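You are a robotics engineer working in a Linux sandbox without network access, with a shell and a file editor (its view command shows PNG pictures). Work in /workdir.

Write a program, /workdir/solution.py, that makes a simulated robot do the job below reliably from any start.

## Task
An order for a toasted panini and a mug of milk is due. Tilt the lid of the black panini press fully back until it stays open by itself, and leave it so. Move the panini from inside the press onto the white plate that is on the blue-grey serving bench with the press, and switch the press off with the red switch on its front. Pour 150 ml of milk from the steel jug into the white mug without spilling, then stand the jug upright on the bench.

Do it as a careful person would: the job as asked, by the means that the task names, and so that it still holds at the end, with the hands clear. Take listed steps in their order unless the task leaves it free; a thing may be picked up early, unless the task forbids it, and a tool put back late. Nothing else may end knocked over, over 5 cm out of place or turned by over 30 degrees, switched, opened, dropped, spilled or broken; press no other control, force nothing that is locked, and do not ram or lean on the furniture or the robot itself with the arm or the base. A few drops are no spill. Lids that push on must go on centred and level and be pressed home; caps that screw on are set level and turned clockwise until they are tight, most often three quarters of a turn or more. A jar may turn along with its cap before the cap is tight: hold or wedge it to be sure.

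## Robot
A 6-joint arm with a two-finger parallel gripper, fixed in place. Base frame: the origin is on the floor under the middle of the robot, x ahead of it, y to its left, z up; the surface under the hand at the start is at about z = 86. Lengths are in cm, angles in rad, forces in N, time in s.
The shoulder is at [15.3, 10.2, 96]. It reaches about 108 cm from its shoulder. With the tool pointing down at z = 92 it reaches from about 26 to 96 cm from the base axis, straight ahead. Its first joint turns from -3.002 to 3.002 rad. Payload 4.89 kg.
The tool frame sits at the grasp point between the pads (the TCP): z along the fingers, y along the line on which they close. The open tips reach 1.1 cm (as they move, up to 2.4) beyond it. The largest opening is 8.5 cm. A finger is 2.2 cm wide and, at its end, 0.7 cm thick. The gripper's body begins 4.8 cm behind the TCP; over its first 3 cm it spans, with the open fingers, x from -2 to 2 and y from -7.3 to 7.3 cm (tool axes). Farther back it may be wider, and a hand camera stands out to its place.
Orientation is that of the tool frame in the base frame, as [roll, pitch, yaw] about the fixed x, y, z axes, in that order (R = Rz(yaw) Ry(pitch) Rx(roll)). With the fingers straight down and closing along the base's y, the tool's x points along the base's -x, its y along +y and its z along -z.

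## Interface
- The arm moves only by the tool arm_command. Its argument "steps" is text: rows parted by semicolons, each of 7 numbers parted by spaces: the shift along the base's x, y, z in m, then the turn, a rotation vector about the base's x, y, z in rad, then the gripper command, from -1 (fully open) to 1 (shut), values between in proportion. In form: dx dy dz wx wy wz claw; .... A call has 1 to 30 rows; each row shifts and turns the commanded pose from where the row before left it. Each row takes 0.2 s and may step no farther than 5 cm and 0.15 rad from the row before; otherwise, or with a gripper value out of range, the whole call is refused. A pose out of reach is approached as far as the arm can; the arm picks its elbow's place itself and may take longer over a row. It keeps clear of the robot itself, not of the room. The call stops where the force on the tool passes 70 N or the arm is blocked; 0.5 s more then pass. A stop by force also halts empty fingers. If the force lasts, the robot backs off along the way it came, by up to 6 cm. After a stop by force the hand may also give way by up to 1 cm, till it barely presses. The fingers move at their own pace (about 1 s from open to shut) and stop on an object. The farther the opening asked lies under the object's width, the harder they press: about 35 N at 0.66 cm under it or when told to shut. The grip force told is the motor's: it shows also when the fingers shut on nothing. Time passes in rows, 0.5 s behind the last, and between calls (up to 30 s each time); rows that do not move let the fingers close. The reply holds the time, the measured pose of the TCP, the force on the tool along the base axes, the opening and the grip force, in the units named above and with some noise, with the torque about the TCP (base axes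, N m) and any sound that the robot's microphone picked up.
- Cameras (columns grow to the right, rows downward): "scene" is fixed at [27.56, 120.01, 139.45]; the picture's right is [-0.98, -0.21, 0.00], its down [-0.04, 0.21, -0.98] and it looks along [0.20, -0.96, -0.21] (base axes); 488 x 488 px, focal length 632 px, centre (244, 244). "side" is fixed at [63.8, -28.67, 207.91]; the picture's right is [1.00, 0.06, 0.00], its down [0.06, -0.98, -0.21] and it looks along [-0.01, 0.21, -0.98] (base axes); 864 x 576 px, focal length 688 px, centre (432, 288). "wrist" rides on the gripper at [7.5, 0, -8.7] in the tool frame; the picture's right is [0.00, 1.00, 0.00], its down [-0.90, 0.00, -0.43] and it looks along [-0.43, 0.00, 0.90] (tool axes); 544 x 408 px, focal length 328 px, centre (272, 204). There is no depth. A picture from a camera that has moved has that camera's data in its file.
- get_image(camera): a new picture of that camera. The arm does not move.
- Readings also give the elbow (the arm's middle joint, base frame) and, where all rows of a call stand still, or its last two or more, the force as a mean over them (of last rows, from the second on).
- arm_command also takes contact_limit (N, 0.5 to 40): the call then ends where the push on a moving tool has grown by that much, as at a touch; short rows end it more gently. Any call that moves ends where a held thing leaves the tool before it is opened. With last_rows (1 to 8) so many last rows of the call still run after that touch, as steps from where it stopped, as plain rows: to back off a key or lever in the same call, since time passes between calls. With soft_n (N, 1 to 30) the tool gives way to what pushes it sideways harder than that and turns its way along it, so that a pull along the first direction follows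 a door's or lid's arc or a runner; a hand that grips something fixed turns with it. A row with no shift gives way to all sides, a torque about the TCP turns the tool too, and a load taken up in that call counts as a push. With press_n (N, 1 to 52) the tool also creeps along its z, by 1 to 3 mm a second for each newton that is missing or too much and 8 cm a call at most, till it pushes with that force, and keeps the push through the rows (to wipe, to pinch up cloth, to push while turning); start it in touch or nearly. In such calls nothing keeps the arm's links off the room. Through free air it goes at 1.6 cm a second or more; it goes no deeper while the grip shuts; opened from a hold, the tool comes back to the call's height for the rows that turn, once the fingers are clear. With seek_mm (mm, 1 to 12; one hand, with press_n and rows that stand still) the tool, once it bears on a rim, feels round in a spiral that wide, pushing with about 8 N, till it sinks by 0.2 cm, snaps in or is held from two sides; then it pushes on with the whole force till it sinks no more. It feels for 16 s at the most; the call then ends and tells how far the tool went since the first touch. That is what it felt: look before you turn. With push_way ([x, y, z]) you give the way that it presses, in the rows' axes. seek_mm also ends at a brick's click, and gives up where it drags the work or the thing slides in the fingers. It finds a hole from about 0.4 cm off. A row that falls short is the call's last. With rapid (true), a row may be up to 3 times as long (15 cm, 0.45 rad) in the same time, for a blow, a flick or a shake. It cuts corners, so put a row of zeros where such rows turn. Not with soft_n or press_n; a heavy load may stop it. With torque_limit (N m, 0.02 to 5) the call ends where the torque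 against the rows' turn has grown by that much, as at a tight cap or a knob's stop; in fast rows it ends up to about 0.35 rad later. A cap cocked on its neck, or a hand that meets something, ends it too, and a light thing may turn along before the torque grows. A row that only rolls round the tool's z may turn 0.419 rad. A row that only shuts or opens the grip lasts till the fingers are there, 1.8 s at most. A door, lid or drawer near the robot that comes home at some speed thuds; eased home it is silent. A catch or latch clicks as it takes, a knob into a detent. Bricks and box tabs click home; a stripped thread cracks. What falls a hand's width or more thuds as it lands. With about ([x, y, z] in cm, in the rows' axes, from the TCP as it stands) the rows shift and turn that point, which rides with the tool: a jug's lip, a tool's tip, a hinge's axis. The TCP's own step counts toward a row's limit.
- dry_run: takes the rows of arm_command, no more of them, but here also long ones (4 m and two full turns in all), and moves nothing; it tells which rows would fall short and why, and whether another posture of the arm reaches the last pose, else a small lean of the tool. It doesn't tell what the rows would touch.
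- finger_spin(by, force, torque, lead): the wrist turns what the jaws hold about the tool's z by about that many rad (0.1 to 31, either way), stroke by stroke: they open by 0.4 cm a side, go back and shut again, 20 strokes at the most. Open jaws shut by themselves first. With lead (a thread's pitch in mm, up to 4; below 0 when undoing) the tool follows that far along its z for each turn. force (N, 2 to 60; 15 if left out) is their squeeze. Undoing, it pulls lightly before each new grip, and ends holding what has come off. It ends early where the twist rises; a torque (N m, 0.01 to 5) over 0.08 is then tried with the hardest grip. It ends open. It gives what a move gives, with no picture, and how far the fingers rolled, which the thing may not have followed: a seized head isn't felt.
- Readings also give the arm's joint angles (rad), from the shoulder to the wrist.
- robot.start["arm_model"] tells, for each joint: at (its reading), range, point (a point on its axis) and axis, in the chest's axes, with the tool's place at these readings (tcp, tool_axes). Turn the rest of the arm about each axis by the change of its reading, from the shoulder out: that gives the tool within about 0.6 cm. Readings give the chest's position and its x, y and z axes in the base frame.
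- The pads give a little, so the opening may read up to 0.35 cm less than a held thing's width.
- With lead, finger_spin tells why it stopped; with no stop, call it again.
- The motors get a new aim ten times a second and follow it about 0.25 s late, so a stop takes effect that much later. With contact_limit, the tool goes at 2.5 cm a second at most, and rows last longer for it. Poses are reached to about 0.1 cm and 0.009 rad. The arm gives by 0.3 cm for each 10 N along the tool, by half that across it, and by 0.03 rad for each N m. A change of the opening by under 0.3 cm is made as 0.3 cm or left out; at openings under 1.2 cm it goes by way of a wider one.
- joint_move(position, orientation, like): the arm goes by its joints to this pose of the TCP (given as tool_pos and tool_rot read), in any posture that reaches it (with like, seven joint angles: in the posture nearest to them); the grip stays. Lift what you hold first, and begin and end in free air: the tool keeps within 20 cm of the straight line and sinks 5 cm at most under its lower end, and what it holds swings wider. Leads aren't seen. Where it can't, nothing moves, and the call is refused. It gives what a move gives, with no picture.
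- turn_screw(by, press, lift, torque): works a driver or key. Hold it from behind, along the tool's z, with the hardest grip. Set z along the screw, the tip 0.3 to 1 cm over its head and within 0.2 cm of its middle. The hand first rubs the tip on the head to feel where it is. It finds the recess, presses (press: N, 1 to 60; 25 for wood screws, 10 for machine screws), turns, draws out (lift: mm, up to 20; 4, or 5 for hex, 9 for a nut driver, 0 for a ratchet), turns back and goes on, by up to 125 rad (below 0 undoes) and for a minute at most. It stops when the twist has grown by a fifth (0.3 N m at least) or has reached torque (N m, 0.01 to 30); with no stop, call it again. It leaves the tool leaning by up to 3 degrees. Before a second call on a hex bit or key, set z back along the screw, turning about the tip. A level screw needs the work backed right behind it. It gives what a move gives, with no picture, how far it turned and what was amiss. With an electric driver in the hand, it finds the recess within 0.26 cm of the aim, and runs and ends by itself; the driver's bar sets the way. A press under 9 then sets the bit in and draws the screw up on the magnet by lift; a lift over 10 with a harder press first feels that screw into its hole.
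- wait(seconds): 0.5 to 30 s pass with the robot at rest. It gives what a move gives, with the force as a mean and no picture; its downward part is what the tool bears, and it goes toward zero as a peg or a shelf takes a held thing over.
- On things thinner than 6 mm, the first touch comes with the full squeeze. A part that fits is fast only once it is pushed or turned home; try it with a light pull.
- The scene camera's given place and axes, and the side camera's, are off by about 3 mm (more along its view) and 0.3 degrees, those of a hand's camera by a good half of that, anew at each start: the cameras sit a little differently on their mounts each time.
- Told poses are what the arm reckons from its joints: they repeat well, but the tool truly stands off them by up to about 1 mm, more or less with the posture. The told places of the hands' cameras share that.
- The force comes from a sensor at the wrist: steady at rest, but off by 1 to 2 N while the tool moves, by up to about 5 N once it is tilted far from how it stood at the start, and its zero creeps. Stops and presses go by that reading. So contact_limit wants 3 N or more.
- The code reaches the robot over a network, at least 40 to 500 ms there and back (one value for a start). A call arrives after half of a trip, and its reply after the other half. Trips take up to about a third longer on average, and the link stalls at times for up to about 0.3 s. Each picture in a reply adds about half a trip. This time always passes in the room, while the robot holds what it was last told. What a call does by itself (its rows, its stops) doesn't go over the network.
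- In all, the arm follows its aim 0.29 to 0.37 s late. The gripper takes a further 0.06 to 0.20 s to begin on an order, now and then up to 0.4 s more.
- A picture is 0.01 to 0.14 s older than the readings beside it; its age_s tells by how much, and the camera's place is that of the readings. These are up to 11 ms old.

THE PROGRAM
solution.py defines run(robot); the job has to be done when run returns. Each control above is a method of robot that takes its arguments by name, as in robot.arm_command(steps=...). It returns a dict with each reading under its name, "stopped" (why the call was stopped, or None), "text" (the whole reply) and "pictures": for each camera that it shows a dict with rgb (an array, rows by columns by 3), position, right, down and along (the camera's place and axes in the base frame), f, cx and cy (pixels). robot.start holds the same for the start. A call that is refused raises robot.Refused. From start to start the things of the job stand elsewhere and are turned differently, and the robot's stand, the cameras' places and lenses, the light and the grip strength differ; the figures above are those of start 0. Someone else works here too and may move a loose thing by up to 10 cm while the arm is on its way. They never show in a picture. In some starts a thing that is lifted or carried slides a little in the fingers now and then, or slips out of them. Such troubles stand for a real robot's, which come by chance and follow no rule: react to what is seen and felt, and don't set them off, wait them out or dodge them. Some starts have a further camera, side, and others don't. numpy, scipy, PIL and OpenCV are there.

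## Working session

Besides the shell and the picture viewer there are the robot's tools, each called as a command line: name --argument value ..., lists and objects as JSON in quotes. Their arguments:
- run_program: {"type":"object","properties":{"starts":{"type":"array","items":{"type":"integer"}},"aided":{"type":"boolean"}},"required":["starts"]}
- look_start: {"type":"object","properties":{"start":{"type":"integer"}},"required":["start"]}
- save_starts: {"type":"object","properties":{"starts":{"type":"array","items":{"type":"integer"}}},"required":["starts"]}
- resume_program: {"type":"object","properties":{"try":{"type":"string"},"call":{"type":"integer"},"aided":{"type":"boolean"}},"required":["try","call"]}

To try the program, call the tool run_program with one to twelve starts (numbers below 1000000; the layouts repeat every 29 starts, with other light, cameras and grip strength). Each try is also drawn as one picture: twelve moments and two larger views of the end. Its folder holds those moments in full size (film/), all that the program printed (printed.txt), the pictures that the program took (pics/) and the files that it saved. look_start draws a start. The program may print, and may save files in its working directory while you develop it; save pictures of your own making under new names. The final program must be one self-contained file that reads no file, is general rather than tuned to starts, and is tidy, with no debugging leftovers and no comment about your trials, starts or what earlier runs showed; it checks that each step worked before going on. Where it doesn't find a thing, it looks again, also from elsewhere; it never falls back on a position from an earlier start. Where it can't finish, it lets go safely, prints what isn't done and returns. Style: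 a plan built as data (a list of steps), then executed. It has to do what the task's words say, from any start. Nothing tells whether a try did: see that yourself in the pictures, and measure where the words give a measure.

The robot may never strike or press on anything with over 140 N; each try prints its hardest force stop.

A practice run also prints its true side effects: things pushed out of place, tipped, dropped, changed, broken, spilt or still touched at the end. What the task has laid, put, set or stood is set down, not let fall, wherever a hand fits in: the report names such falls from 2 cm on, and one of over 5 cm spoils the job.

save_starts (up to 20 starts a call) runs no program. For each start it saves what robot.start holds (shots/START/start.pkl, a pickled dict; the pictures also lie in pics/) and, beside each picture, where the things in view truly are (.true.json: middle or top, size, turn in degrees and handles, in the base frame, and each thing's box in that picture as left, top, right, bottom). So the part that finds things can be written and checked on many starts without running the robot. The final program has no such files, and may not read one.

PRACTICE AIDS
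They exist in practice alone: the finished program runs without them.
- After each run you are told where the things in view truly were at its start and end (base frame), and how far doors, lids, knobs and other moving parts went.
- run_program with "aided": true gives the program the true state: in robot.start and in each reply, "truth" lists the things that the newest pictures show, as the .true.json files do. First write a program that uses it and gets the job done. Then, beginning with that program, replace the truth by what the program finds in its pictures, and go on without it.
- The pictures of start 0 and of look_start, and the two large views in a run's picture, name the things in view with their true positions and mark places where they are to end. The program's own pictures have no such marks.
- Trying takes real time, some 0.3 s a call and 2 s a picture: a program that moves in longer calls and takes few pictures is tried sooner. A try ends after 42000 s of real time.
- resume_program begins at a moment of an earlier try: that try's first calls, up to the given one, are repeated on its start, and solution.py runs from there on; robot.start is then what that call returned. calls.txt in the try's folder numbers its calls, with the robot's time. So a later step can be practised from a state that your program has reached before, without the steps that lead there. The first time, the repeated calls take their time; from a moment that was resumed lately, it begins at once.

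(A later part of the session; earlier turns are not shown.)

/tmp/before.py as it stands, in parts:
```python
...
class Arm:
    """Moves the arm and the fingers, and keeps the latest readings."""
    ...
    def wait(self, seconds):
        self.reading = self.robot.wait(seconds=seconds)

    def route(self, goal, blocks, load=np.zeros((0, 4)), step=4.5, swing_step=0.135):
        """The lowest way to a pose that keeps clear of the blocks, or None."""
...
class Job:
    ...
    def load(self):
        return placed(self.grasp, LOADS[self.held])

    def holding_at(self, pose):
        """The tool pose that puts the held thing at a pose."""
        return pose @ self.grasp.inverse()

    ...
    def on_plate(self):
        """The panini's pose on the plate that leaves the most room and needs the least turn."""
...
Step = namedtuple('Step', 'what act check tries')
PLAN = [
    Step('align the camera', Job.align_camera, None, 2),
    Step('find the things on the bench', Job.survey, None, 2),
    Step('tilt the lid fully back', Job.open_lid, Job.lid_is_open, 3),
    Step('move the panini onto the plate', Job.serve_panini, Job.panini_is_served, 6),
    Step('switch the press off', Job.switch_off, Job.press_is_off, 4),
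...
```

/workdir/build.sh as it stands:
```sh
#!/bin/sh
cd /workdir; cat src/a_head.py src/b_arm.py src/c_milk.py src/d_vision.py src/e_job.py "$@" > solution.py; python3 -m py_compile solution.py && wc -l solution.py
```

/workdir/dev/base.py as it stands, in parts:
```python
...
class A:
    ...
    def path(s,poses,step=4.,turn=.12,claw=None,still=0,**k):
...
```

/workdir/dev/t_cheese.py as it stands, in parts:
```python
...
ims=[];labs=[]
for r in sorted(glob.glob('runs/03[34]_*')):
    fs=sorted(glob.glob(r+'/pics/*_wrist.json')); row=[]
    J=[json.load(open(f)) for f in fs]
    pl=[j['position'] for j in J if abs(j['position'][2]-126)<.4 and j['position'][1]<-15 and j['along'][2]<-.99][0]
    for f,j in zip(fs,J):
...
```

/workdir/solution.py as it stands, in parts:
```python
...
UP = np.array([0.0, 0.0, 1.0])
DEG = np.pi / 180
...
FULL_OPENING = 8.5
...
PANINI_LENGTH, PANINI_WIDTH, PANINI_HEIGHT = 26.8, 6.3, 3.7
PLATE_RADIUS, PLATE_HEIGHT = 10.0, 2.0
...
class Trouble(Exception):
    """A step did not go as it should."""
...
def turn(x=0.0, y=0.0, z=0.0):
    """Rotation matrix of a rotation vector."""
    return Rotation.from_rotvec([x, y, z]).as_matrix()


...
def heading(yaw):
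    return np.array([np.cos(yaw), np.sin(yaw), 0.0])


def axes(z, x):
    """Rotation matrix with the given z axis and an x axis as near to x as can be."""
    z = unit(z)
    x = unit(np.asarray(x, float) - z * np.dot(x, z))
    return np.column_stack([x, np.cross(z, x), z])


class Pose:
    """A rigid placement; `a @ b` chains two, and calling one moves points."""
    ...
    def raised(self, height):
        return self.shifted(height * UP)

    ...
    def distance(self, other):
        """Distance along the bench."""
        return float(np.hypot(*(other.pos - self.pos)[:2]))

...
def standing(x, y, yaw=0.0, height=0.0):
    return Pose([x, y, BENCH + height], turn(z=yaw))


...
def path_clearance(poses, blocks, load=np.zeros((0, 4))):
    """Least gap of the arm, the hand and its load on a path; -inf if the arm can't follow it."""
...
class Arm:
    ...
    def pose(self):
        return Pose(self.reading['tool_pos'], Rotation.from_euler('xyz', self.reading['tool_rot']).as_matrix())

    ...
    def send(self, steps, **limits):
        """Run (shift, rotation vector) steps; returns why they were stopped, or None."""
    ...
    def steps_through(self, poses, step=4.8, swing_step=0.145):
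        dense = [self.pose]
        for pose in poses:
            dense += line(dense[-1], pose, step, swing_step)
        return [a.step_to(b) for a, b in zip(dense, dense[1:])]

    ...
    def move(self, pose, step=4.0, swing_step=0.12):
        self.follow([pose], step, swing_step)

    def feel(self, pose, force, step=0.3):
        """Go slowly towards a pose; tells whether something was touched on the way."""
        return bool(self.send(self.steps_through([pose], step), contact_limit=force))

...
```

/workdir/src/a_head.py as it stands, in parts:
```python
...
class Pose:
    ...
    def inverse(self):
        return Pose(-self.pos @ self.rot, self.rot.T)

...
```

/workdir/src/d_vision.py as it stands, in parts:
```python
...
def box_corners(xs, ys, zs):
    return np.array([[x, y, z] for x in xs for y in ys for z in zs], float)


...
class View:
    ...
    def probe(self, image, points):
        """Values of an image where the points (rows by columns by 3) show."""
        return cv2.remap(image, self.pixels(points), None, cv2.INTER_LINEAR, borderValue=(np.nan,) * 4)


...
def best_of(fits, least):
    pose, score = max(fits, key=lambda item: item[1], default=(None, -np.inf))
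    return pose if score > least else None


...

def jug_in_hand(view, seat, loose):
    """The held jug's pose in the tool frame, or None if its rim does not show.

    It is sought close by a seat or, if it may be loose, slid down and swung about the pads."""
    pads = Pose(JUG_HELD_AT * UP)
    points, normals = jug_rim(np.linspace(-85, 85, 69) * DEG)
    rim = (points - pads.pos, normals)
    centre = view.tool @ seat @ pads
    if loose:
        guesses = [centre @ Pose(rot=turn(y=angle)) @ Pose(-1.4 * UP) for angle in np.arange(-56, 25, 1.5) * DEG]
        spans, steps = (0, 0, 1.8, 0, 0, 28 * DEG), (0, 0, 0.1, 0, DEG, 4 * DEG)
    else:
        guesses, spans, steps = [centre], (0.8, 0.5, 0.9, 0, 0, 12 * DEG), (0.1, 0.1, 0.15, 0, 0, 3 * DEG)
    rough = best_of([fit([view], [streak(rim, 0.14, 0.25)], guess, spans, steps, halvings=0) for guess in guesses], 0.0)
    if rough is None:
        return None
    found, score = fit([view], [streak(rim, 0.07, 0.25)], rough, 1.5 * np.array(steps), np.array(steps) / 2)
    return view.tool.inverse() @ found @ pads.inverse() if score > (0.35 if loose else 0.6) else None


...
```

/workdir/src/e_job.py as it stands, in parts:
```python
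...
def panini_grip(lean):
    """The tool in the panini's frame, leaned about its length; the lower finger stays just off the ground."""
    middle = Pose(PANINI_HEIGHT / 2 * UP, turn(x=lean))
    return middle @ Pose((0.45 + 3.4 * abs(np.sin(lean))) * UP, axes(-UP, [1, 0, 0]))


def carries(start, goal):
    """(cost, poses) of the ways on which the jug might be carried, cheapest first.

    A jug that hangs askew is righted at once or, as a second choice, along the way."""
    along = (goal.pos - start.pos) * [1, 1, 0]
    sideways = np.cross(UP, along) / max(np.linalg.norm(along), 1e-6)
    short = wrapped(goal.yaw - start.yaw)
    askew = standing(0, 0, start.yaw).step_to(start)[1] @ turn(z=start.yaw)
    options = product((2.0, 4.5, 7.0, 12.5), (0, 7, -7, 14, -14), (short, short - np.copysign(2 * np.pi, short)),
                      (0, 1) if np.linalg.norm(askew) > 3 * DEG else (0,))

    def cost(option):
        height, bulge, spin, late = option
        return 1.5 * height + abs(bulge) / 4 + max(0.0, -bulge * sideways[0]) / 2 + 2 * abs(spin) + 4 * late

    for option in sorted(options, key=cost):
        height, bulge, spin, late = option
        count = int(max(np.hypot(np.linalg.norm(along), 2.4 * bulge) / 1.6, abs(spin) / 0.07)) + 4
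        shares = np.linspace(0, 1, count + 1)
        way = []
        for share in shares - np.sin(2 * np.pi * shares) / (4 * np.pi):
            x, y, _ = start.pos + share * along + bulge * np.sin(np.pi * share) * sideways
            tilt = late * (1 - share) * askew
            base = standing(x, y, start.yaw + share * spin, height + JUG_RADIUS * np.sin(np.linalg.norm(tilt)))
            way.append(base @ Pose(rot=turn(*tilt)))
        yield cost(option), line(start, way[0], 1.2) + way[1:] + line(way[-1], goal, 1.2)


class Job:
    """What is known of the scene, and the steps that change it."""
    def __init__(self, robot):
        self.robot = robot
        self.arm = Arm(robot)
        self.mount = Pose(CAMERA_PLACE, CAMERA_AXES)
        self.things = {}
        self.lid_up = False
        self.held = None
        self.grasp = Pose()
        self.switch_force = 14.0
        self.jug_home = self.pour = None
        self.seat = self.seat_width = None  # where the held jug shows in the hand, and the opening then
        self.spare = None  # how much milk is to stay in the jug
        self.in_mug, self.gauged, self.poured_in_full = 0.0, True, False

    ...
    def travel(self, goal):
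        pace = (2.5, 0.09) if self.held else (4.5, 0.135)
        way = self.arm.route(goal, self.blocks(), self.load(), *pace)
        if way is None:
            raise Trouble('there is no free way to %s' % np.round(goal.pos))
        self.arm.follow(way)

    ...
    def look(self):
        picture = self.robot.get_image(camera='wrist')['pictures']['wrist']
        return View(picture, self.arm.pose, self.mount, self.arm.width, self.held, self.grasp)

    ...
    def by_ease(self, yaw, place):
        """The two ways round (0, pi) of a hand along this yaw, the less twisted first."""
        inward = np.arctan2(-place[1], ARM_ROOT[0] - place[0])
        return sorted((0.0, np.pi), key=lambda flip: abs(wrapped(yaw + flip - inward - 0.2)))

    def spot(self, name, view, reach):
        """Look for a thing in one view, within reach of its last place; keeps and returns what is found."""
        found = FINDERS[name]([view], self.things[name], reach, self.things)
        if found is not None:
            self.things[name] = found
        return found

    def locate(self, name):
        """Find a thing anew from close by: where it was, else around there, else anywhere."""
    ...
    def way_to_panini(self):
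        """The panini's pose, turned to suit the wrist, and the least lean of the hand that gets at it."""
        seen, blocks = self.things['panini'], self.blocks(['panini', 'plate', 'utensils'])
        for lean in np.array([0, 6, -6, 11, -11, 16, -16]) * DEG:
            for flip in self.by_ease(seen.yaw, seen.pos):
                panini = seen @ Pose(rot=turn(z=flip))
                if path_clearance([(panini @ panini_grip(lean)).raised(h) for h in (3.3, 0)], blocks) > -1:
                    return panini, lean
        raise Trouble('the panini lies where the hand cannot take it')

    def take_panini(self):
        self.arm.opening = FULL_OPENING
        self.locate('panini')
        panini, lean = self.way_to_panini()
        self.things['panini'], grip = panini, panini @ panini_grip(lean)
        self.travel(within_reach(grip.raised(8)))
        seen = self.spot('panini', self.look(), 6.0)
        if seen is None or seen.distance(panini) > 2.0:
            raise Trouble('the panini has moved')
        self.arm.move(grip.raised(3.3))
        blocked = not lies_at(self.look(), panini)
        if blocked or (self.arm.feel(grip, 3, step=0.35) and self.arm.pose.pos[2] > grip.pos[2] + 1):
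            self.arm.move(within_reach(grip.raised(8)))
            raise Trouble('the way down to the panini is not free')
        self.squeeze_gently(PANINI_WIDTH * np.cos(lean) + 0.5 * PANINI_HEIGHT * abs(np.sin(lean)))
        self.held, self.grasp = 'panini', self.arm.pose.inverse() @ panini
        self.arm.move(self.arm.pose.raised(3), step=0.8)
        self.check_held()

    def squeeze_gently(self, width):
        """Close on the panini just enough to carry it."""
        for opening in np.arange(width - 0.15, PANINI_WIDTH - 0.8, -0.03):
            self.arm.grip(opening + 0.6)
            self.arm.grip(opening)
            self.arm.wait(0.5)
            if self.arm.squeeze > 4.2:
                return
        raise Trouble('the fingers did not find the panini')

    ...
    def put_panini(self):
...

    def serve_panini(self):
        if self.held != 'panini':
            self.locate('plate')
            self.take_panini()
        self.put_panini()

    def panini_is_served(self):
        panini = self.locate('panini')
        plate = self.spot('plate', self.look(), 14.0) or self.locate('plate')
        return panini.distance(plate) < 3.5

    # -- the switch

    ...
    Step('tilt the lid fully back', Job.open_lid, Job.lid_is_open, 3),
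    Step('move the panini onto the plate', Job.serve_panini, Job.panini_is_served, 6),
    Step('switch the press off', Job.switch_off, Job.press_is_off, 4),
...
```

```bash
cd /workdir && python3 - <<'EOF'
def edit(p,pairs):
    s=open(p).read()
    for a,b in pairs:
        assert s.count(a)==1,(a,s.count(a))
        s=s.replace(a,b)
    open(p,'w').write(s)
edit('src/d_vision.py',[("""def jug_in_hand(view, seat, loose):
""",'''def cheese_side(view, panini):
    """The long side of the panini along which cheese shows: 1 for +y, -1 for -y, 0 if that is not clear."""
    along, outward = np.arange(-12, 12.1, 0.25), np.arange(1.6, 3.7, 0.08)
    yellow = []
    for side in (1, -1):
        strip = box_corners(along, side * outward, (PANINI_HEIGHT / 2,)).reshape(len(along), -1, 3)
        red, green, blue = np.moveaxis(view.probe(view.rgb, panini(strip)), 2, 0)
        yellow.append(np.mean(np.max((2 * green - red - blue) / (green + 60), axis=1)))
    return np.sign(yellow[0] - yellow[1]) if abs(yellow[0] - yellow[1]) > 0.03 else 0


def jug_in_hand(view, seat, loose):
''')])
edit('src/e_job.py',[("""def carries(start, goal):
""",'''def turning_over(panini, roll, twist):
    """Tool poses that stand the panini on its -x end, twist it half round, and lay it back on the plate.

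    It pivots between the fingertips, while its far end rests on the plate's rim and then on the bench."""
    rests = (([-PLATE_RADIUS, 0, 0.2], 1.65), ([-PANINI_LENGTH / 2, 0, 0.2 - PLATE_HEIGHT], 1.0))

    def tool(rise, spin):
        tips = max((rest + turn(y=-rise) @ [PANINI_LENGTH / 2 - 5.1 - rest[0], 0, over] for rest, over in rests),
                   key=lambda point: point[2])
        slant = np.interp(rise, [0, np.pi / 2], [50 * DEG, 0])
        return panini @ Pose(tips, turn(y=slant) @ axes(-UP, heading(roll + spin))) @ Pose([0, 0, -1.6])

    rises = np.linspace(0, np.pi / 2, 31)
    return ([tool(rise, 0) for rise in rises] + [tool(rises[-1], spin) for spin in np.linspace(0, twist, 25)]
            + [tool(rise, twist) for rise in rises[::-1]])


def carries(start, goal):
'''),
("""        self.switch_force = 14.0
""","""        self.cheese = None  # the side of the panini on which its cheese showed in the press
        self.upside_down = False
        self.switch_force = 14.0
"""),
('''        """The panini's pose, turned to suit the wrist, and the least lean of the hand that gets at it."""
        seen, blocks = self.things['panini'], self.blocks(['panini', 'plate', 'utensils'])
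        for lean in np.array([0, 6, -6, 11, -11, 16, -16]) * DEG:
            for flip in self.by_ease(seen.yaw, seen.pos):
                panini = seen @ Pose(rot=turn(z=flip))
                if path_clearance([(panini @ panini_grip(lean)).raised(h) for h in (3.3, 0)], blocks) > -1:
                    return panini, lean
''','''        """The tool pose that gets at the panini with the least lean, and that lean."""
        panini, blocks = self.things['panini'], self.blocks(['panini', 'plate', 'utensils'])
        for lean in np.array([0, 6, -6, 11, -11, 16, -16]) * DEG:
            for flip in self.by_ease(panini.yaw, panini.pos):
                grip = panini @ Pose(rot=turn(z=flip)) @ panini_grip(lean)
                if path_clearance([grip.raised(h) for h in (3.3, 0)], blocks) > -1:
                    return grip, lean
'''),
("""        self.locate('panini')
        panini, lean = self.way_to_panini()
        self.things['panini'], grip = panini, panini @ panini_grip(lean)
""","""        panini = self.locate('panini')
        if self.cheese is None:
            self.cheese = cheese_side(self.look(), panini)
        grip, lean = self.way_to_panini()
"""),
("PANINI_WIDTH - 0.8, -0.03","PANINI_WIDTH - 1.1, -0.03"),
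("""    def serve_panini(self):
        if self.held != 'panini':
            self.locate('plate')
            self.take_panini()
        self.put_panini()

    def panini_is_served(self):
        panini = self.locate('panini')
        plate = self.spot('plate', self.look(), 14.0) or self.locate('plate')
        return panini.distance(plate) < 3.5
""",'''    def turn_panini_over(self):
        self.upside_down = False
        panini, blocks = self.locate('panini'), self.blocks(['panini', 'plate'])
        ways = [turning_over(panini @ Pose(rot=turn(z=end)), roll, twist)
                for end, roll, twist in product((0, np.pi), (0, np.pi), (np.pi, -np.pi))]
        way = best_of([(way, path_clearance(way, blocks)) for way in ways], 0.0)
        if way is None:
            raise Trouble('there is no room to turn the panini over')
        self.travel(way[0].raised(10))
        self.arm.move(way[0].raised(3.3))
        self.arm.feel(way[0], 4, step=0.35)
        self.squeeze_gently(PANINI_WIDTH - 0.15)
        if not self.arm.send(self.arm.steps_through(way[1:-2])):
            self.arm.feel(way[-1], 4)
        self.arm.grip(FULL_OPENING)
        self.arm.move(self.arm.pose.raised(10), step=2)

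    def serve_panini(self):
        if self.upside_down:
            self.turn_panini_over()
            return
        if self.held != 'panini':
            self.locate('plate')
            self.take_panini()
        self.put_panini()

    def panini_is_served(self):
        """Whether the panini lies on the middle of the plate, and has not rolled over in a fall."""
        panini, view = self.locate('panini'), self.look()
        if panini.distance(self.spot('plate', view, 14.0) or self.locate('plate')) > 3.5:
            return False
        self.upside_down = bool(cheese_side(view, panini) * self.cheese < 0)
        return not self.upside_down
'''),
("Job.panini_is_served, 6)","Job.panini_is_served, 9)")])
EOF
./build.sh && cat > dev/t_turn.py <<'EOF'
import sys,glob,json,pickle; sys.path.insert(0,'/workdir')
from solution import *
class R: start={}
L=[(38.1,-28.3,-31,36.3,-1.6,-119,103.3+0,-7),(42.2,-18.7,15,53.2,5.1,108,103.3,-2),(44,-37.8,-15,34.5,-15.1,110,103.3,-12),(40.7,-33.1,-29,39.8,-13.5,162,98.3,-7),(37.7,-39,1,52,-2.8,-115,103.3,-12),(37.5,-30.8,0,42.8,5.5,-135,103.3,-7),(41.2,-28.4,-29,33.7,-6.2,98,103.3,-2),(38.5,-29.1,1,50.5,-.5,57,103.3,-7),(43.5,-29.8,1,44.2,0,92,103.3,-7),(46.4,-30.6,-14,44.9,-10,-23,103.3,-12),(40.6,-35,1,58.4,-32.5,-80,108.3,-12),(45.4,-29.3,1,33.3,12.7,-146,103.3,-2),
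(40.6,-28.9,-44,40.7,-8.4,168,103.3,-2),(38.6,-29.6,-29,36.8,-4.3,-151,103.3,-7),(31.1,-36.8,61,30.4,-16.9,-79,98.3,-12),(41,-32.5,-30,35.6,-11.1,-56,103.3,-7),(46.1,-38.7,1,43.8,-16.6,-57,103.3,-12),(38.7,-32.9,15,42.4,-4.4,-96,103.3,-12),(37.3,-27.2,-11,45.9,-.5,-143,98.3,-7),(39.7,-22,46,42.9,-2.1,6,103.3,-7),(39.5,-35.7,1,37.7,-6.9,-142,98.3,-12),(33.4,-26.6,16,40.4,-1.3,-108,98.3,-7),(36.3,-29.2,-30,34.4,.4,-89,103.3,-7),(41.6,-29.7,15,51.5,-10.3,-10,103.3,-2)]
for i,(x,y,a,mx,my,ma,px,py) in enumerate(L):
    j=Job(R); j.lid_up=True; m=np.array([mx,my,0])-1.9*heading(ma*DEG)
    j.things.update(press=standing(px,py),plate=standing(x,y),mug=standing(m[0],m[1],ma*DEG))
    p=standing(x,y,(a+90)*DEG,1.8); b=j.blocks(['plate'])
    print(139+i,[float(round(path_clearance(turning_over(p@Pose(rot=turn(z=e)),r,t),b),1)) for e,r,t in product((0,np.pi),(0,np.pi),(np.pi,-np.pi))])
EOF
python3 dev/t_turn.py; sed -i "s/runs\/03\[34\]_\*/runs\/0[23][0-9]_*/; s/if r.endswith.*$//; s/^save.*//; s/for j in J if abs(j\['position'\]\[2\]-126)<.4 and j\['position'\]\[1\]<-15 and j\['along'\]\[2\]<-.99\]\[0\]/for j in J if abs(j['position'][2]-126)<.4 and j['position'][1]<-15 and j['along'][2]<-.99]\n    if not pl or r[5:8] in ('033','034'): continue\n    pl=pl[0]/" dev/t_cheese.py; python3 dev/t_cheese.py > /tmp/ch.txt; wc -l /tmp/ch.txt; grep -o -E " -?0\.[0-9]+" /tmp/ch.txt | sort -n | (head -8; echo ..; tail -2) | tr '\n' ' '; grep -E "none|nan| -0" /tmp/ch.txt
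```

```text
1489 solution.py
139 [3.0, -inf, -inf, 3.0, -inf, 3.0, 3.0, -inf]
140 [3.0, -inf, -inf, 3.0, -inf, 3.0, 3.0, -inf]
141 [2.3, -inf, -inf, 2.3, -inf, 3.0, 3.0, -inf]
142 [-1.7, -inf, -inf, -1.7, -inf, 3.0, 3.0, -inf]
143 [3.0, -inf, -inf, 3.0, -inf, 3.0, 3.0, -inf]
144 [3.0, -inf, -inf, 3.0, -inf, 3.0, 3.0, -inf]
145 [3.0, -inf, -inf, 3.0, -inf, 3.0, 3.0, -inf]
146 [3.0, -inf, -inf, 3.0, -inf, 3.0, 3.0, -inf]
147 [-0.5, -inf, -inf, -0.5, -inf, 3.0, 3.0, -inf]
148 [-0.6, -inf, -inf, -0.6, -inf, 3.0, 3.0, -inf]
149 [3.0, -inf, -inf, 3.0, -inf, 3.0, 3.0, -inf]
150 [3.0, -inf, -inf, 3.0, -inf, 3.0, 3.0, -inf]
151 [0.5, -inf, -inf, 0.5, -inf, 3.0, 3.0, -inf]
152 [3.0, -inf, -inf, 3.0, -inf, 3.0, 3.0, -inf]
153 [-inf, -inf, -inf, -inf, 0.9, -inf, -inf, 0.9]
154 [2.7, -inf, -inf, 2.7, -inf, 3.0, 3.0, -inf]
155 [-3.0, -inf, -inf, -3.0, -inf, 3.0, 3.0, -inf]
156 [-inf, -inf, -inf, -inf, -inf, -inf, -inf, -inf]
157 [-1.3, -inf, -inf, -1.3, -inf, 3.0, 3.0, -inf]
158 [-inf, -inf, -inf, -inf, -inf, -inf, -inf, -inf]
159 [0.5, -inf, -inf, 0.5, -inf, 3.0, 3.0, -inf]
160 [-inf, -inf, -inf, -inf, -inf, -inf, -inf, -inf]
161 [3.0, -inf, -inf, 3.0, -inf, 3.0, 3.0, -inf]
162 [2.2, -inf, -inf, 2.2, -inf, -inf, -inf, -inf]
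54 /tmp/ch.txt
 0.014  0.042  0.049  0.049  0.052  0.052  0.052  0.052 .. 028_start87 ['g91 0.064', 'none', 'none', 'none', 'none', 'none', 'P102 0.014', 'none', 'none', 'none', 'none', 'none', 'none', 'none', 'none', 'none', 'none', 'none', 'none', 'none', 'none', 'none', 'none', 'none', 'none']
030_start87 ['g91 0.063', 'g91 0.062', 'none', 'none', 'none', 'none', 'g91 0.064', 'g91 0.064', 'g91 0.063', 'g91 0.064', 'P62 0.065', 'P61 0.063']
```

```bash
cd /workdir && cat > dev/flip2.py <<'EOF'

# ======== test: turning over
_send=Arm.send; TR=[]
def send(self,steps,**k):
    if len(steps)<60: return _send(self,steps,**k)
    for i in range(0,len(steps),10):
        r=_send(self,steps[i:i+10],**k); TR.append((self.squeeze,round(self.reading['force'][2])))
        if r: break
    print('turn',r,TR); TR.clear(); return r
Arm.send=send
_cs=cheese_side; N=[]
def cheese_side(view,p):
    s=_cs(view,p); N.append(s); print('cheese',s)
    return -s if FAKE and len(N)==1 else s
del PLAN[4:]
EOF
echo "FAKE=False" > dev/fake.py; ./build.sh dev/flip2.py dev/fake.py
```

```text
1505 solution.py
```

run_program --starts '[157]' --aided true

```text
start 157: the program ran to its end; ended at 119 s after 75 calls; force stops 0; side effects: none; picture: runs/038_start157/film.png
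truly, at the start (base frame, cm): panini press lid middle [85.4, -7.0, 97.9], turned to 11.5 degrees (shut 0.0, open 100.0); cheese panini middle [83.0, -7.0, 93.6], turned 0.0 degrees; side plate middle [37.3, -27.2, 87.0], turned 178.0 degrees; panini press switch middle [72.9, -18.0, 88.7], turned to 7.0 degrees (shut -7.0, open 7.0); steel milk jug middle [41.0, 31.6, 91.5], turned -11.0 degrees; mug middle [45.9, -0.5, 90.7], turned -143.0 degrees; serving bench top [65.0, -58.3, 86.0], turned -90.0 degrees
truly, at the end (base frame, cm): panini press lid middle [102.8, -7.0, 106.1], turned to 100.0 degrees (shut 0.0, open 100.0); cheese panini middle [37.2, -27.2, 89.7], turned 0.0 degrees; side plate middle [37.3, -27.2, 87.0], turned 178.0 degrees; panini press switch middle [72.9, -18.0, 88.7], turned to 7.0 degrees (shut -7.0, open 7.0); steel milk jug middle [41.0, 31.6, 91.5], turned -11.0 degrees; mug middle [45.9, -0.5, 90.7], turned -143.0 degrees; serving bench top [65.0, -58.3, 86.0], turned -90.0 degrees; loyalty card middle [56.5, -30.5, 86.0], turned -87.0 degrees; tongs middle [59.0, -8.6, 87.5], turned -90.0 degrees; ink pad middle [70.0, -30.5, 86.8], turned -90.0 degrees; pancake middle [60.5, -55.5, 87.0]; ham panini middle [71.5, -44.3, 88.1]
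truly, parts that move: panini press lid turns from 0 (shut) to 100 (open) degrees: 11.5 at the start, 11.5 to 100 on the way, 100 at the end; panini press switch turns from -7 (shut) to 7 (open) degrees: 7 at the start, 7 to 7 on the way, 7 at the end; spray bottle trigger turns from 0 (shut) to 20 (open) degrees: -0 at the start, -0 to -0 on the way, -0 at the end
done: align the camera
done: find the things on the bench
done: tilt the lid fully back
cheese 1.0
move the panini onto the plate: the panini has moved
cheese 1.0
done: move the panini onto the plate
The mug holds about 0 ml.
```

```bash
cd /workdir && cat > dev/fake.py <<'EOF'
FAKE=False
def setup(job):
    job.lid_up=True; job.cheese=1; job.things.update(press=standing(98.3,-7),plate=standing(37.3,-27.2),mug=standing(46.9,0.3,-143*DEG),jug=standing(42.9,31.2,169*DEG),panini=standing(68,-15,85*DEG))
PLAN=[Step('setup',setup,None,1),PLAN[3]]
EOF
./build.sh dev/flip2.py dev/fake.py
```

```text
1508 solution.py
```

resume_program --try "034_start157" --call 62

```text
start 157: the program ran to its end; ended at 311 s after 146 calls; force stops 0; side effects: none; picture: runs/039_start157/film.png
truly, at the start (base frame, cm): panini press lid middle [85.4, -7.0, 97.9], turned to 11.5 degrees (shut 0.0, open 100.0); cheese panini middle [83.0, -7.0, 93.6], turned 0.0 degrees; side plate middle [37.3, -27.2, 87.0], turned 178.0 degrees; panini press switch middle [72.9, -18.0, 88.7], turned to 7.0 degrees (shut -7.0, open 7.0); steel milk jug middle [41.0, 31.6, 91.5], turned -11.0 degrees; mug middle [45.9, -0.5, 90.7], turned -143.0 degrees; serving bench top [65.0, -58.3, 86.0], turned -90.0 degrees
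truly, at the end (base frame, cm): panini press lid middle [102.8, -7.0, 106.1], turned to 100.0 degrees (shut 0.0, open 100.0); cheese panini middle [37.4, -27.7, 89.7], turned -9.0 degrees; side plate middle [37.3, -27.2, 87.0], turned 178.0 degrees; panini press switch middle [72.9, -18.0, 88.7], turned to 7.0 degrees (shut -7.0, open 7.0); steel milk jug middle [41.0, 31.6, 91.5], turned -11.0 degrees; mug middle [45.9, -0.5, 90.7], turned -143.0 degrees; serving bench top [65.0, -58.3, 86.0], turned -90.0 degrees; loyalty card middle [56.5, -30.5, 86.0], turned -87.0 degrees; tongs middle [58.2, -8.7, 87.5], turned -93.0 degrees; ink pad middle [69.8, -30.6, 86.8], turned -90.0 degrees; pancake middle [60.5, -55.5, 87.0]; ham panini middle [71.5, -44.3, 88.1]
truly, parts that move: panini press lid turns from 0 (shut) to 100 (open) degrees: 11.5 at the start, 11.5 to 100 on the way, 100 at the end; panini press switch turns from -7 (shut) to 7 (open) degrees: 7 at the start, 7 to 7 on the way, 7 at the end; spray bottle trigger turns from 0 (shut) to 20 (open) degrees: -0 at the start, -0 to -0 on the way, -0 at the end
done: setup
cheese -1.0
turn stopped in row 6: the held thing left the tool; the commanded pose is now the measured one [(3.6, -2), (3.1, 0), (2.4, 0), (2.5, 3), (3.0, 0), (2.2, 2), (2.0, -1), (0.0, 1)]
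move the panini onto the plate: a move was stopped: stopped in row 4: the held thing left the tool; the commanded pose is now the measured one
cheese 1.0
done: move the panini onto the plate
The mug holds about 0 ml.
```

```bash
cd /workdir && wc -l solution.py final_v1.py && md5sum final_v1.py && grep -n "def turning_over" -A 17 src/e_job.py && grep -n "def squeeze_gently" -A 10 src/e_job.py && grep -n "def turn_panini_over" -A 35 src/e_job.py && tail -60 runs/039_start157/calls.txt | tr '\n' ';'
```

```text
  1508 solution.py
  1435 final_v1.py
  2943 total
d7688fca151f99f107a5a672909397d7  final_v1.py
34:def turning_over(panini, roll, twist):
35-    """Tool poses that stand the panini on its -x end, twist it half round, and lay it back on the plate.
36-
37-    It pivots between the fingertips, while its far end rests on the plate's rim and then on the bench."""
38-    rests = (([-PLATE_RADIUS, 0, 0.2], 1.65), ([-PANINI_LENGTH / 2, 0, 0.2 - PLATE_HEIGHT], 1.0))
39-
40-    def tool(rise, spin):
41-        tips = max((rest + turn(y=-rise) @ [PANINI_LENGTH / 2 - 5.1 - rest[0], 0, over] for rest, over in rests),
42-                   key=lambda point: point[2])
43-        slant = np.interp(rise, [0, np.pi / 2], [50 * DEG, 0])
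44-        return panini @ Pose(tips, turn(y=slant) @ axes(-UP, heading(roll + spin))) @ Pose([0, 0, -1.6])
45-
46-    rises = np.linspace(0, np.pi / 2, 31)
47-    return ([tool(rise, 0) for rise in rises] + [tool(rises[-1], spin) for spin in np.linspace(0, twist, 25)]
48-            + [tool(rise, twist) for rise in rises[::-1]])
49-
50-
51-def carries(start, goal):
346:    def squeeze_gently(self, width):
347-        """Close on the panini just enough to carry it."""
348-        for opening in np.arange(width - 0.15, PANINI_WIDTH - 1.1, -0.03):
349-            self.arm.grip(opening + 0.6)
350-            self.arm.grip(opening)
351-            self.arm.wait(0.5)
352-            if self.arm.squeeze > 4.2:
353-                return
354-        raise Trouble('the fingers did not find the panini')
355-
356-    def on_plate(self):
393:    def turn_panini_over(self):
394-        self.upside_down = False
395-        panini, blocks = self.locate('panini'), self.blocks(['panini', 'plate'])
396-        ways = [turning_over(panini @ Pose(rot=turn(z=end)), roll, twist)
397-                for end, roll, twist in product((0, np.pi), (0, np.pi), (np.pi, -np.pi))]
398-        way = best_of([(way, path_clearance(way, blocks)) for way in ways], 0.0)
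399-        if way is None:
400-            raise Trouble('there is no room to turn the panini over')
401-        self.travel(way[0].raised(10))
402-        self.arm.move(way[0].raised(3.3))
403-        self.arm.feel(way[0], 4, step=0.35)
404-        self.squeeze_gently(PANINI_WIDTH - 0.15)
405-        if not self.arm.send(self.arm.steps_through(way[1:-2])):
406-            self.arm.feel(way[-1], 4)
407-        self.arm.grip(FULL_OPENING)
408-        self.arm.move(self.arm.pose.raised(10), step=2)
409-
410-    def serve_panini(self):
411-        if self.upside_down:
412-            self.turn_panini_over()
413-            return
414-        if self.held != 'panini':
415-            self.locate('plate')
416-            self.take_panini()
417-        self.put_panini()
418-
419-    def panini_is_served(self):
420-        """Whether the panini lies on the middle of the plate, and has not rolled over in a fall."""
421-        panini, view = self.locate('panini'), self.look()
422-        if panini.distance(self.spot('plate', view, 14.0) or self.locate('plate')) > 3.5:
423-            return False
424-        self.upside_down = bool(cheese_side(view, panini) * self.cheese < 0)
425-        return not self.upside_down
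426-
427-    # -- the switch
428-
149 232.7 s arm_command;150 234.8 s arm_command;151 235.9 s wait;152 237.1 s arm_command;153 238.3 s arm_command;154 239.4 s wait;155 240.7 s arm_command;156 241.9 s arm_command;157 243.0 s wait;158 244.7 s arm_command;159 245.9 s arm_command;160 247.0 s wait;161 248.6 s arm_command;162 250.7 s wait;163 252.3 s arm_command;164 253.7 s arm_command;165 255.1 s arm_command;166 258.8 s arm_command;167 258.9 s get_image;168 262.6 s arm_command;169 262.7 s get_image;170 264.4 s arm_command;171 264.5 s get_image;172 265.8 s arm_command;173 265.9 s get_image;174 268.8 s arm_command;175 270.2 s arm_command;176 271.4 s arm_command;177 272.5 s wait;178 273.7 s arm_command;179 274.9 s arm_command;180 276.1 s wait;181 277.3 s arm_command;182 278.5 s arm_command;183 279.6 s wait;184 280.8 s arm_command;185 282.0 s arm_command;186 283.1 s wait;187 284.4 s arm_command;188 285.6 s arm_command;189 286.7 s wait;190 287.9 s arm_command;191 289.3 s arm_command;192 290.4 s wait;193 292.1 s arm_command;194 293.4 s arm_command;195 294.5 s wait;196 296.1 s arm_command;197 297.7 s arm_command;198 299.3 s arm_command;199 299.4 s get_image;200 301.5 s arm_command;201 301.6 s get_image;202 304.9 s arm_command;203 306.3 s arm_command;204 307.7 s arm_command;205 309.1 s arm_command;206 310.4 s arm_command;207 310.5 s get_image;208 310.9 s get_image;
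```

View /workdir/runs/039_start157/film.png

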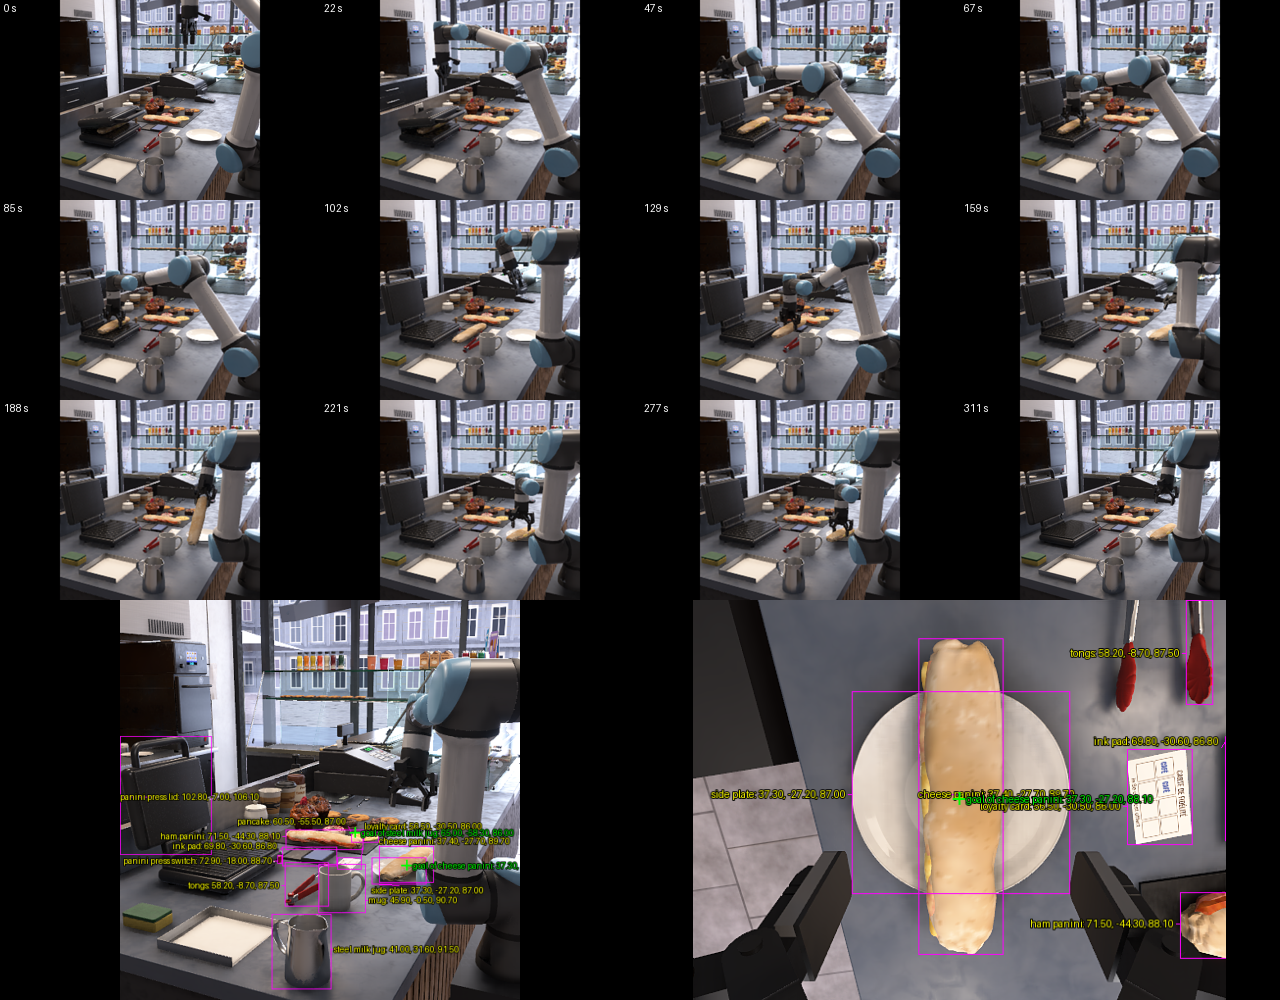

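```bash
cd /workdir && for r in runs/03[34]_*; do echo -n "${r#*start}:$(awk 'NR>26&&NR<75{print $4}' $r/calls.txt | grep -c wait) "; done; echo; for r in runs/024_start9 runs/031_start126; do grep -o -E ".{0,160}the held thing left.{0,200}" $r/printed.txt | head -2 | cut -c1-420; done
cat > dev/slip.py <<'EOF'

# ======== test: grip force along the carry
def run(robot):
    job=Job(robot); arm=job.arm
    arm.opening=5.97
    job.lid_up=True; job.things.update(press=standing(98.3,-7),plate=standing(37.3,-27.2),mug=standing(46.9,0.3,-143*DEG),jug=standing(42.9,31.2,169*DEG))
    p=job.things['panini']=standing(*arm.pose.pos[:2],np.pi/2,5.8)
    print('start',arm.width,arm.squeeze,arm.reading['force'])
    arm.grip(6.6); arm.grip(OPENING); arm.wait(.5); print('grip',arm.width,arm.squeeze,arm.reading['force'])
    job.held,job.grasp='panini',arm.pose.inverse()@p
    arm.move(arm.pose.raised(3),step=.8); print('lift',arm.width,arm.squeeze,arm.reading['force'],arm.reading['torque'])
    way=arm.route(job.holding_at(job.on_plate()).raised(11),job.blocks(),job.load(),2.5,.09)
    for i in range(0,len(way),2):
        r=arm.send(arm.steps_through(way[i:i+2])); print(i,round(arm.reading['clock'],1),arm.pose.pos.round(),arm.width,arm.squeeze,arm.reading['force'][2],r)
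        if r: return
    job.put_panini()
EOF
echo "OPENING=5.88" > dev/fake.py; ./build.sh dev/slip.py dev/fake.py
```

```text
139:8 140:4 141:4 142:3 143:3 144:3 145:3 146:4 147:4 148:5 149:2 150:3 151:3 152:3 153:3 154:4 155:4 156:6 157:7 158:2 159:4 160:3 161:1 162:1 
lies 0.92 |  squeeze_gently 64.6 (6.24, 7.0) | stop 68.3 stopped in row 8: the held thing left the tool; the commanded pose is now the measured one [78.19, -20.41, 100.89] [0.1, 0.1, -0.3] | move the panini onto the plate: a move was stopped: stopped in row 8: the held thing left the tool; the
to the plate: the way down to the panini is not free | lean 6 [ 93.6 -13.6  91.8] | lies 0.92 |  squeeze_gently 93.0 (6.36, 5.0) | stop 99.2 stopped in row 21: the held thing left the tool; the commanded pose is now the measured one [59.48, -38.82, 102.94] [0.5, -0.3, -2.6] | move the panini onto the plate: a move was stopped: stopped in row 21: the held thing left the tool; t
1506 solution.py
```

resume_program --try "034_start157" --call 56

```text
start 157: the program ran to its end; ended at 122 s after 26 calls; force stops 0; side effects: none; picture: runs/040_start157/film.png
truly, at the start (base frame, cm): panini press lid middle [85.4, -7.0, 97.9], turned to 11.5 degrees (shut 0.0, open 100.0); cheese panini middle [83.0, -7.0, 93.6], turned 0.0 degrees; side plate middle [37.3, -27.2, 87.0], turned 178.0 degrees; panini press switch middle [72.9, -18.0, 88.7], turned to 7.0 degrees (shut -7.0, open 7.0); steel milk jug middle [41.0, 31.6, 91.5], turned -11.0 degrees; mug middle [45.9, -0.5, 90.7], turned -143.0 degrees; serving bench top [65.0, -58.3, 86.0], turned -90.0 degrees
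truly, at the end (base frame, cm): panini press lid middle [102.8, -7.0, 106.1], turned to 100.0 degrees (shut 0.0, open 100.0); cheese panini middle [37.1, -26.9, 89.7], turned 15.0 degrees; side plate middle [37.3, -27.2, 87.0], turned 178.0 degrees; panini press switch middle [72.9, -18.0, 88.7], turned to 7.0 degrees (shut -7.0, open 7.0); steel milk jug middle [41.0, 31.6, 91.5], turned -11.0 degrees; mug middle [45.9, -0.5, 90.7], turned -143.0 degrees; serving bench top [65.0, -58.3, 86.0], turned -90.0 degrees; loyalty card middle [56.5, -30.5, 86.0], turned -87.0 degrees; tongs middle [59.0, -8.6, 87.5], turned -90.0 degrees; ink pad middle [70.0, -30.5, 86.8], turned -90.0 degrees; pancake middle [60.5, -55.5, 87.0]; ham panini middle [71.5, -44.3, 88.1]
truly, parts that move: panini press lid turns from 0 (shut) to 100 (open) degrees: 11.5 at the start, 11.5 to 100 on the way, 100 at the end; panini press switch turns from -7 (shut) to 7 (open) degrees: 7 at the start, 7 to 7 on the way, 7 at the end; spray bottle trigger turns from 0 (shut) to 20 (open) degrees: -0 at the start, -0 to -0 on the way, -0 at the end
start 6.25 4.0 [0.6, -0.3, 0.3]
grip 6.25 5.8 [-0.1, -0.3, 3.4]
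lift 6.25 6.8 [0.0, -0.8, -2.4] [0.11, 0.0, -0.01]
0 94.7 [ 80. -11.  98.] 6.25 6.5 -2.0 None
2 95.9 [ 77. -14. 100.] 6.25 6.0 -1.9 None
4 97.2 [ 74. -18. 101.] 6.25 6.2 -2.3 None
6 98.4 [ 70. -20. 102.] 6.25 6.2 -2.4 None
8 99.7 [ 66. -23. 102.] 6.25 5.9 -2.4 None
10 100.9 [ 63. -24. 103.] 6.25 6.4 -1.6 None
12 102.1 [ 59. -26. 103.] 6.25 6.3 -2.2 None
14 103.5 [ 55. -27. 103.] 6.25 5.6 -2.2 None
16 104.7 [ 51. -28. 103.] 6.25 6.0 -2.2 None
18 105.9 [ 48. -28. 103.] 6.25 5.8 -2.5 None
20 107.1 [ 44. -28. 103.] 6.25 6.4 -2.2 None
22 108.3 [ 41. -28. 102.] 6.25 6.2 -2.0 None
24 109.5 [ 37. -27. 101.] 6.25 6.0 -2.0 None
```

```bash
cd /workdir && sed -i 's/    arm.grip(6.6); arm.grip(OPENING); arm.wait(.5); print/    if OPENING: arm.grip(6.6); arm.grip(OPENING); arm.wait(.5); print/; s/range(0,len(way),2)/range(0,len(way),PIECE)/; s/way\[i:i+2\]/way[i:i+PIECE]/' dev/slip.py && echo "OPENING=0; PIECE=2" > dev/fake.py; ./build.sh dev/slip.py dev/fake.py
```

```text
1506 solution.py
```

resume_program --try "034_start157" --call 56

```text
start 157: the program ran to its end; ended at 94 s after 4 calls; force stops 0; side effects: none; picture: runs/041_start157/film.png
truly, at the start (base frame, cm): panini press lid middle [85.4, -7.0, 97.9], turned to 11.5 degrees (shut 0.0, open 100.0); cheese panini middle [83.0, -7.0, 93.6], turned 0.0 degrees; side plate middle [37.3, -27.2, 87.0], turned 178.0 degrees; panini press switch middle [72.9, -18.0, 88.7], turned to 7.0 degrees (shut -7.0, open 7.0); steel milk jug middle [41.0, 31.6, 91.5], turned -11.0 degrees; mug middle [45.9, -0.5, 90.7], turned -143.0 degrees; serving bench top [65.0, -58.3, 86.0], turned -90.0 degrees
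truly, at the end (base frame, cm): panini press lid middle [102.8, -7.0, 106.1], turned to 100.0 degrees (shut 0.0, open 100.0); cheese panini middle [76.4, -15.1, 93.7], turned 0.0 degrees; side plate middle [37.3, -27.2, 87.0], turned 178.0 degrees; panini press switch middle [72.9, -18.0, 88.7], turned to 7.0 degrees (shut -7.0, open 7.0); steel milk jug middle [41.0, 31.6, 91.5], turned -11.0 degrees; mug middle [45.9, -0.5, 90.7], turned -143.0 degrees; serving bench top [65.0, -58.3, 86.0], turned -90.0 degrees; panini press middle [86.6, -7.0, 89.4], turned -90.0 degrees; ink pad middle [70.0, -30.5, 86.8], turned -90.0 degrees; rubber stamp middle [83.0, -31.0, 88.8], turned -90.0 degrees; tongs middle [59.0, -8.6, 87.5], turned -90.0 degrees; loyalty card middle [56.5, -30.5, 86.0], turned -87.0 degrees; ham panini middle [71.5, -44.3, 88.1]; panini press cord middle [106.1, -22.4, 86.9]; panini press plug middle [110.3, -30.0, 93.5], turned -90.0 degrees; raspberry doughnut middle [71.5, -53.9, 87.9]
truly, parts that move: panini press lid turns from 0 (shut) to 100 (open) degrees: 11.5 at the start, 11.5 to 100 on the way, 100 at the end; panini press switch turns from -7 (shut) to 7 (open) degrees: 7 at the start, 7 to 7 on the way, 7 at the end
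start 6.25 4.0 [0.6, -0.3, 0.3]
lift 6.25 3.8 [-0.4, -0.7, -2.0] [0.1, -0.06, 0.0]
0 91.2 [ 80. -11.  98.] 6.25 4.4 -2.4 None
2 92.4 [ 77. -14. 100.] 6.25 4.4 -2.5 None
4 93.7 [ 74. -17. 101.] 6.0 0.1 -0.2 stopped in row 2: the held thing left the tool; the commanded pose is now the measured one
```

```bash
cd /workdir && echo "OPENING=5.97; PIECE=2" > dev/fake.py; ./build.sh dev/slip.py dev/fake.py; cat dev/soft.py | head -40; grep -l -i -E "dent|squash|crush" runs/*/printed.txt | head
```

```text
1506 solution.py

# ======== test: a missed grip that goes unnoticed
N=[0]; _sq0=Job.squeeze_gently; _ch0=Job.check_held
def _sq(self,width):
    N[0]+=1
    if N[0]>1: _sq0(self,width)
Job.squeeze_gently=_sq
Job.check_held=lambda self: _ch0(self) if N[0]>1 else None
_run2=run
def run(robot):
    global PLAN
    def setup(job):
        job.lid_up=True; job.things.update(press=standing(103.3,-2),plate=standing(41.2,-28.4),mug=standing(34,-8),jug=standing(40,27.3,147*DEG))
    PLAN=[Step('setup',setup,None,1),PLAN[3]]
    _run2(robot)
```

resume_program --try "034_start157" --call 56

```text
start 157: the program ran to its end; ended at 122 s after 26 calls; force stops 0; side effects: none; picture: runs/042_start157/film.png
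truly, at the start (base frame, cm): panini press lid middle [85.4, -7.0, 97.9], turned to 11.5 degrees (shut 0.0, open 100.0); cheese panini middle [83.0, -7.0, 93.6], turned 0.0 degrees; side plate middle [37.3, -27.2, 87.0], turned 178.0 degrees; panini press switch middle [72.9, -18.0, 88.7], turned to 7.0 degrees (shut -7.0, open 7.0); steel milk jug middle [41.0, 31.6, 91.5], turned -11.0 degrees; mug middle [45.9, -0.5, 90.7], turned -143.0 degrees; serving bench top [65.0, -58.3, 86.0], turned -90.0 degrees
truly, at the end (base frame, cm): panini press lid middle [102.8, -7.0, 106.1], turned to 100.0 degrees (shut 0.0, open 100.0); cheese panini middle [37.0, -27.1, 89.7], turned 15.0 degrees; side plate middle [37.3, -27.2, 87.0], turned 178.0 degrees; panini press switch middle [72.9, -18.0, 88.7], turned to 7.0 degrees (shut -7.0, open 7.0); steel milk jug middle [41.0, 31.6, 91.5], turned -11.0 degrees; mug middle [45.9, -0.5, 90.7], turned -143.0 degrees; serving bench top [65.0, -58.3, 86.0], turned -90.0 degrees; loyalty card middle [56.5, -30.5, 86.0], turned -87.0 degrees; tongs middle [59.0, -8.6, 87.5], turned -90.0 degrees; ink pad middle [70.0, -30.5, 86.8], turned -90.0 degrees; pancake middle [60.5, -55.5, 87.0]; ham panini middle [71.5, -44.3, 88.1]
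truly, parts that move: panini press lid turns from 0 (shut) to 100 (open) degrees: 11.5 at the start, 11.5 to 100 on the way, 100 at the end; panini press switch turns from -7 (shut) to 7 (open) degrees: 7 at the start, 7 to 7 on the way, 7 at the end
start 6.25 4.0 [0.6, -0.3, 0.3]
grip 6.25 3.6 [-0.1, -0.7, 0.5]
lift 6.25 4.7 [0.3, -0.5, -2.3] [0.07, 0.04, -0.01]
0 94.7 [ 80. -11.  98.] 6.25 4.4 -2.2 None
2 95.9 [ 77. -14. 100.] 6.25 3.9 -2.1 None
4 97.1 [ 74. -17. 101.] 6.25 3.9 -2.4 None
6 98.3 [ 70. -20. 102.] 6.25 4.3 -2.4 None
8 99.6 [ 66. -23. 102.] 6.25 3.6 -2.5 None
10 100.8 [ 63. -24. 103.] 6.25 4.2 -2.0 None
12 102.0 [ 59. -26. 103.] 6.25 4.1 -2.0 None
14 103.2 [ 55. -27. 103.] 6.25 3.9 -2.0 None
16 104.6 [ 51. -28. 103.] 6.25 3.8 -2.1 None
18 105.9 [ 47. -28. 103.] 6.25 4.1 -2.3 None
20 107.1 [ 44. -28. 103.] 6.25 4.1 -2.5 None
22 108.3 [ 41. -28. 102.] 6.25 3.9 -1.7 None
24 109.5 [ 37. -27. 101.] 6.25 4.0 -1.7 None
```

```bash
cd /workdir && python3 - <<'EOF'
p='src/e_job.py'; s=open(p).read()
for a,b in [("""                   key=lambda point: point[2])
        slant""","""                   key=lambda point: point[2]) - 0.15 * np.sin(rise) * UP
        slant"""),
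('''    def squeeze_gently(self, width):
        """Close on the panini just enough to carry it."""''','''    def squeeze_gently(self, width, force=4.2):
        """Close on the panini just enough to hold it."""'''),
("if self.arm.squeeze > 4.2:","if self.arm.squeeze > force:"),
("self.squeeze_gently(PANINI_WIDTH - 0.15)","self.squeeze_gently(PANINI_WIDTH - 0.15, force=5.2)")]:
    assert s.count(a)==1,a
    s=s.replace(a,b)
open(p,'w').write(s)
EOF
echo "FAKE=True" > dev/fake.py; ./build.sh dev/flip2.py dev/fake.py
```

```text
1505 solution.py
```

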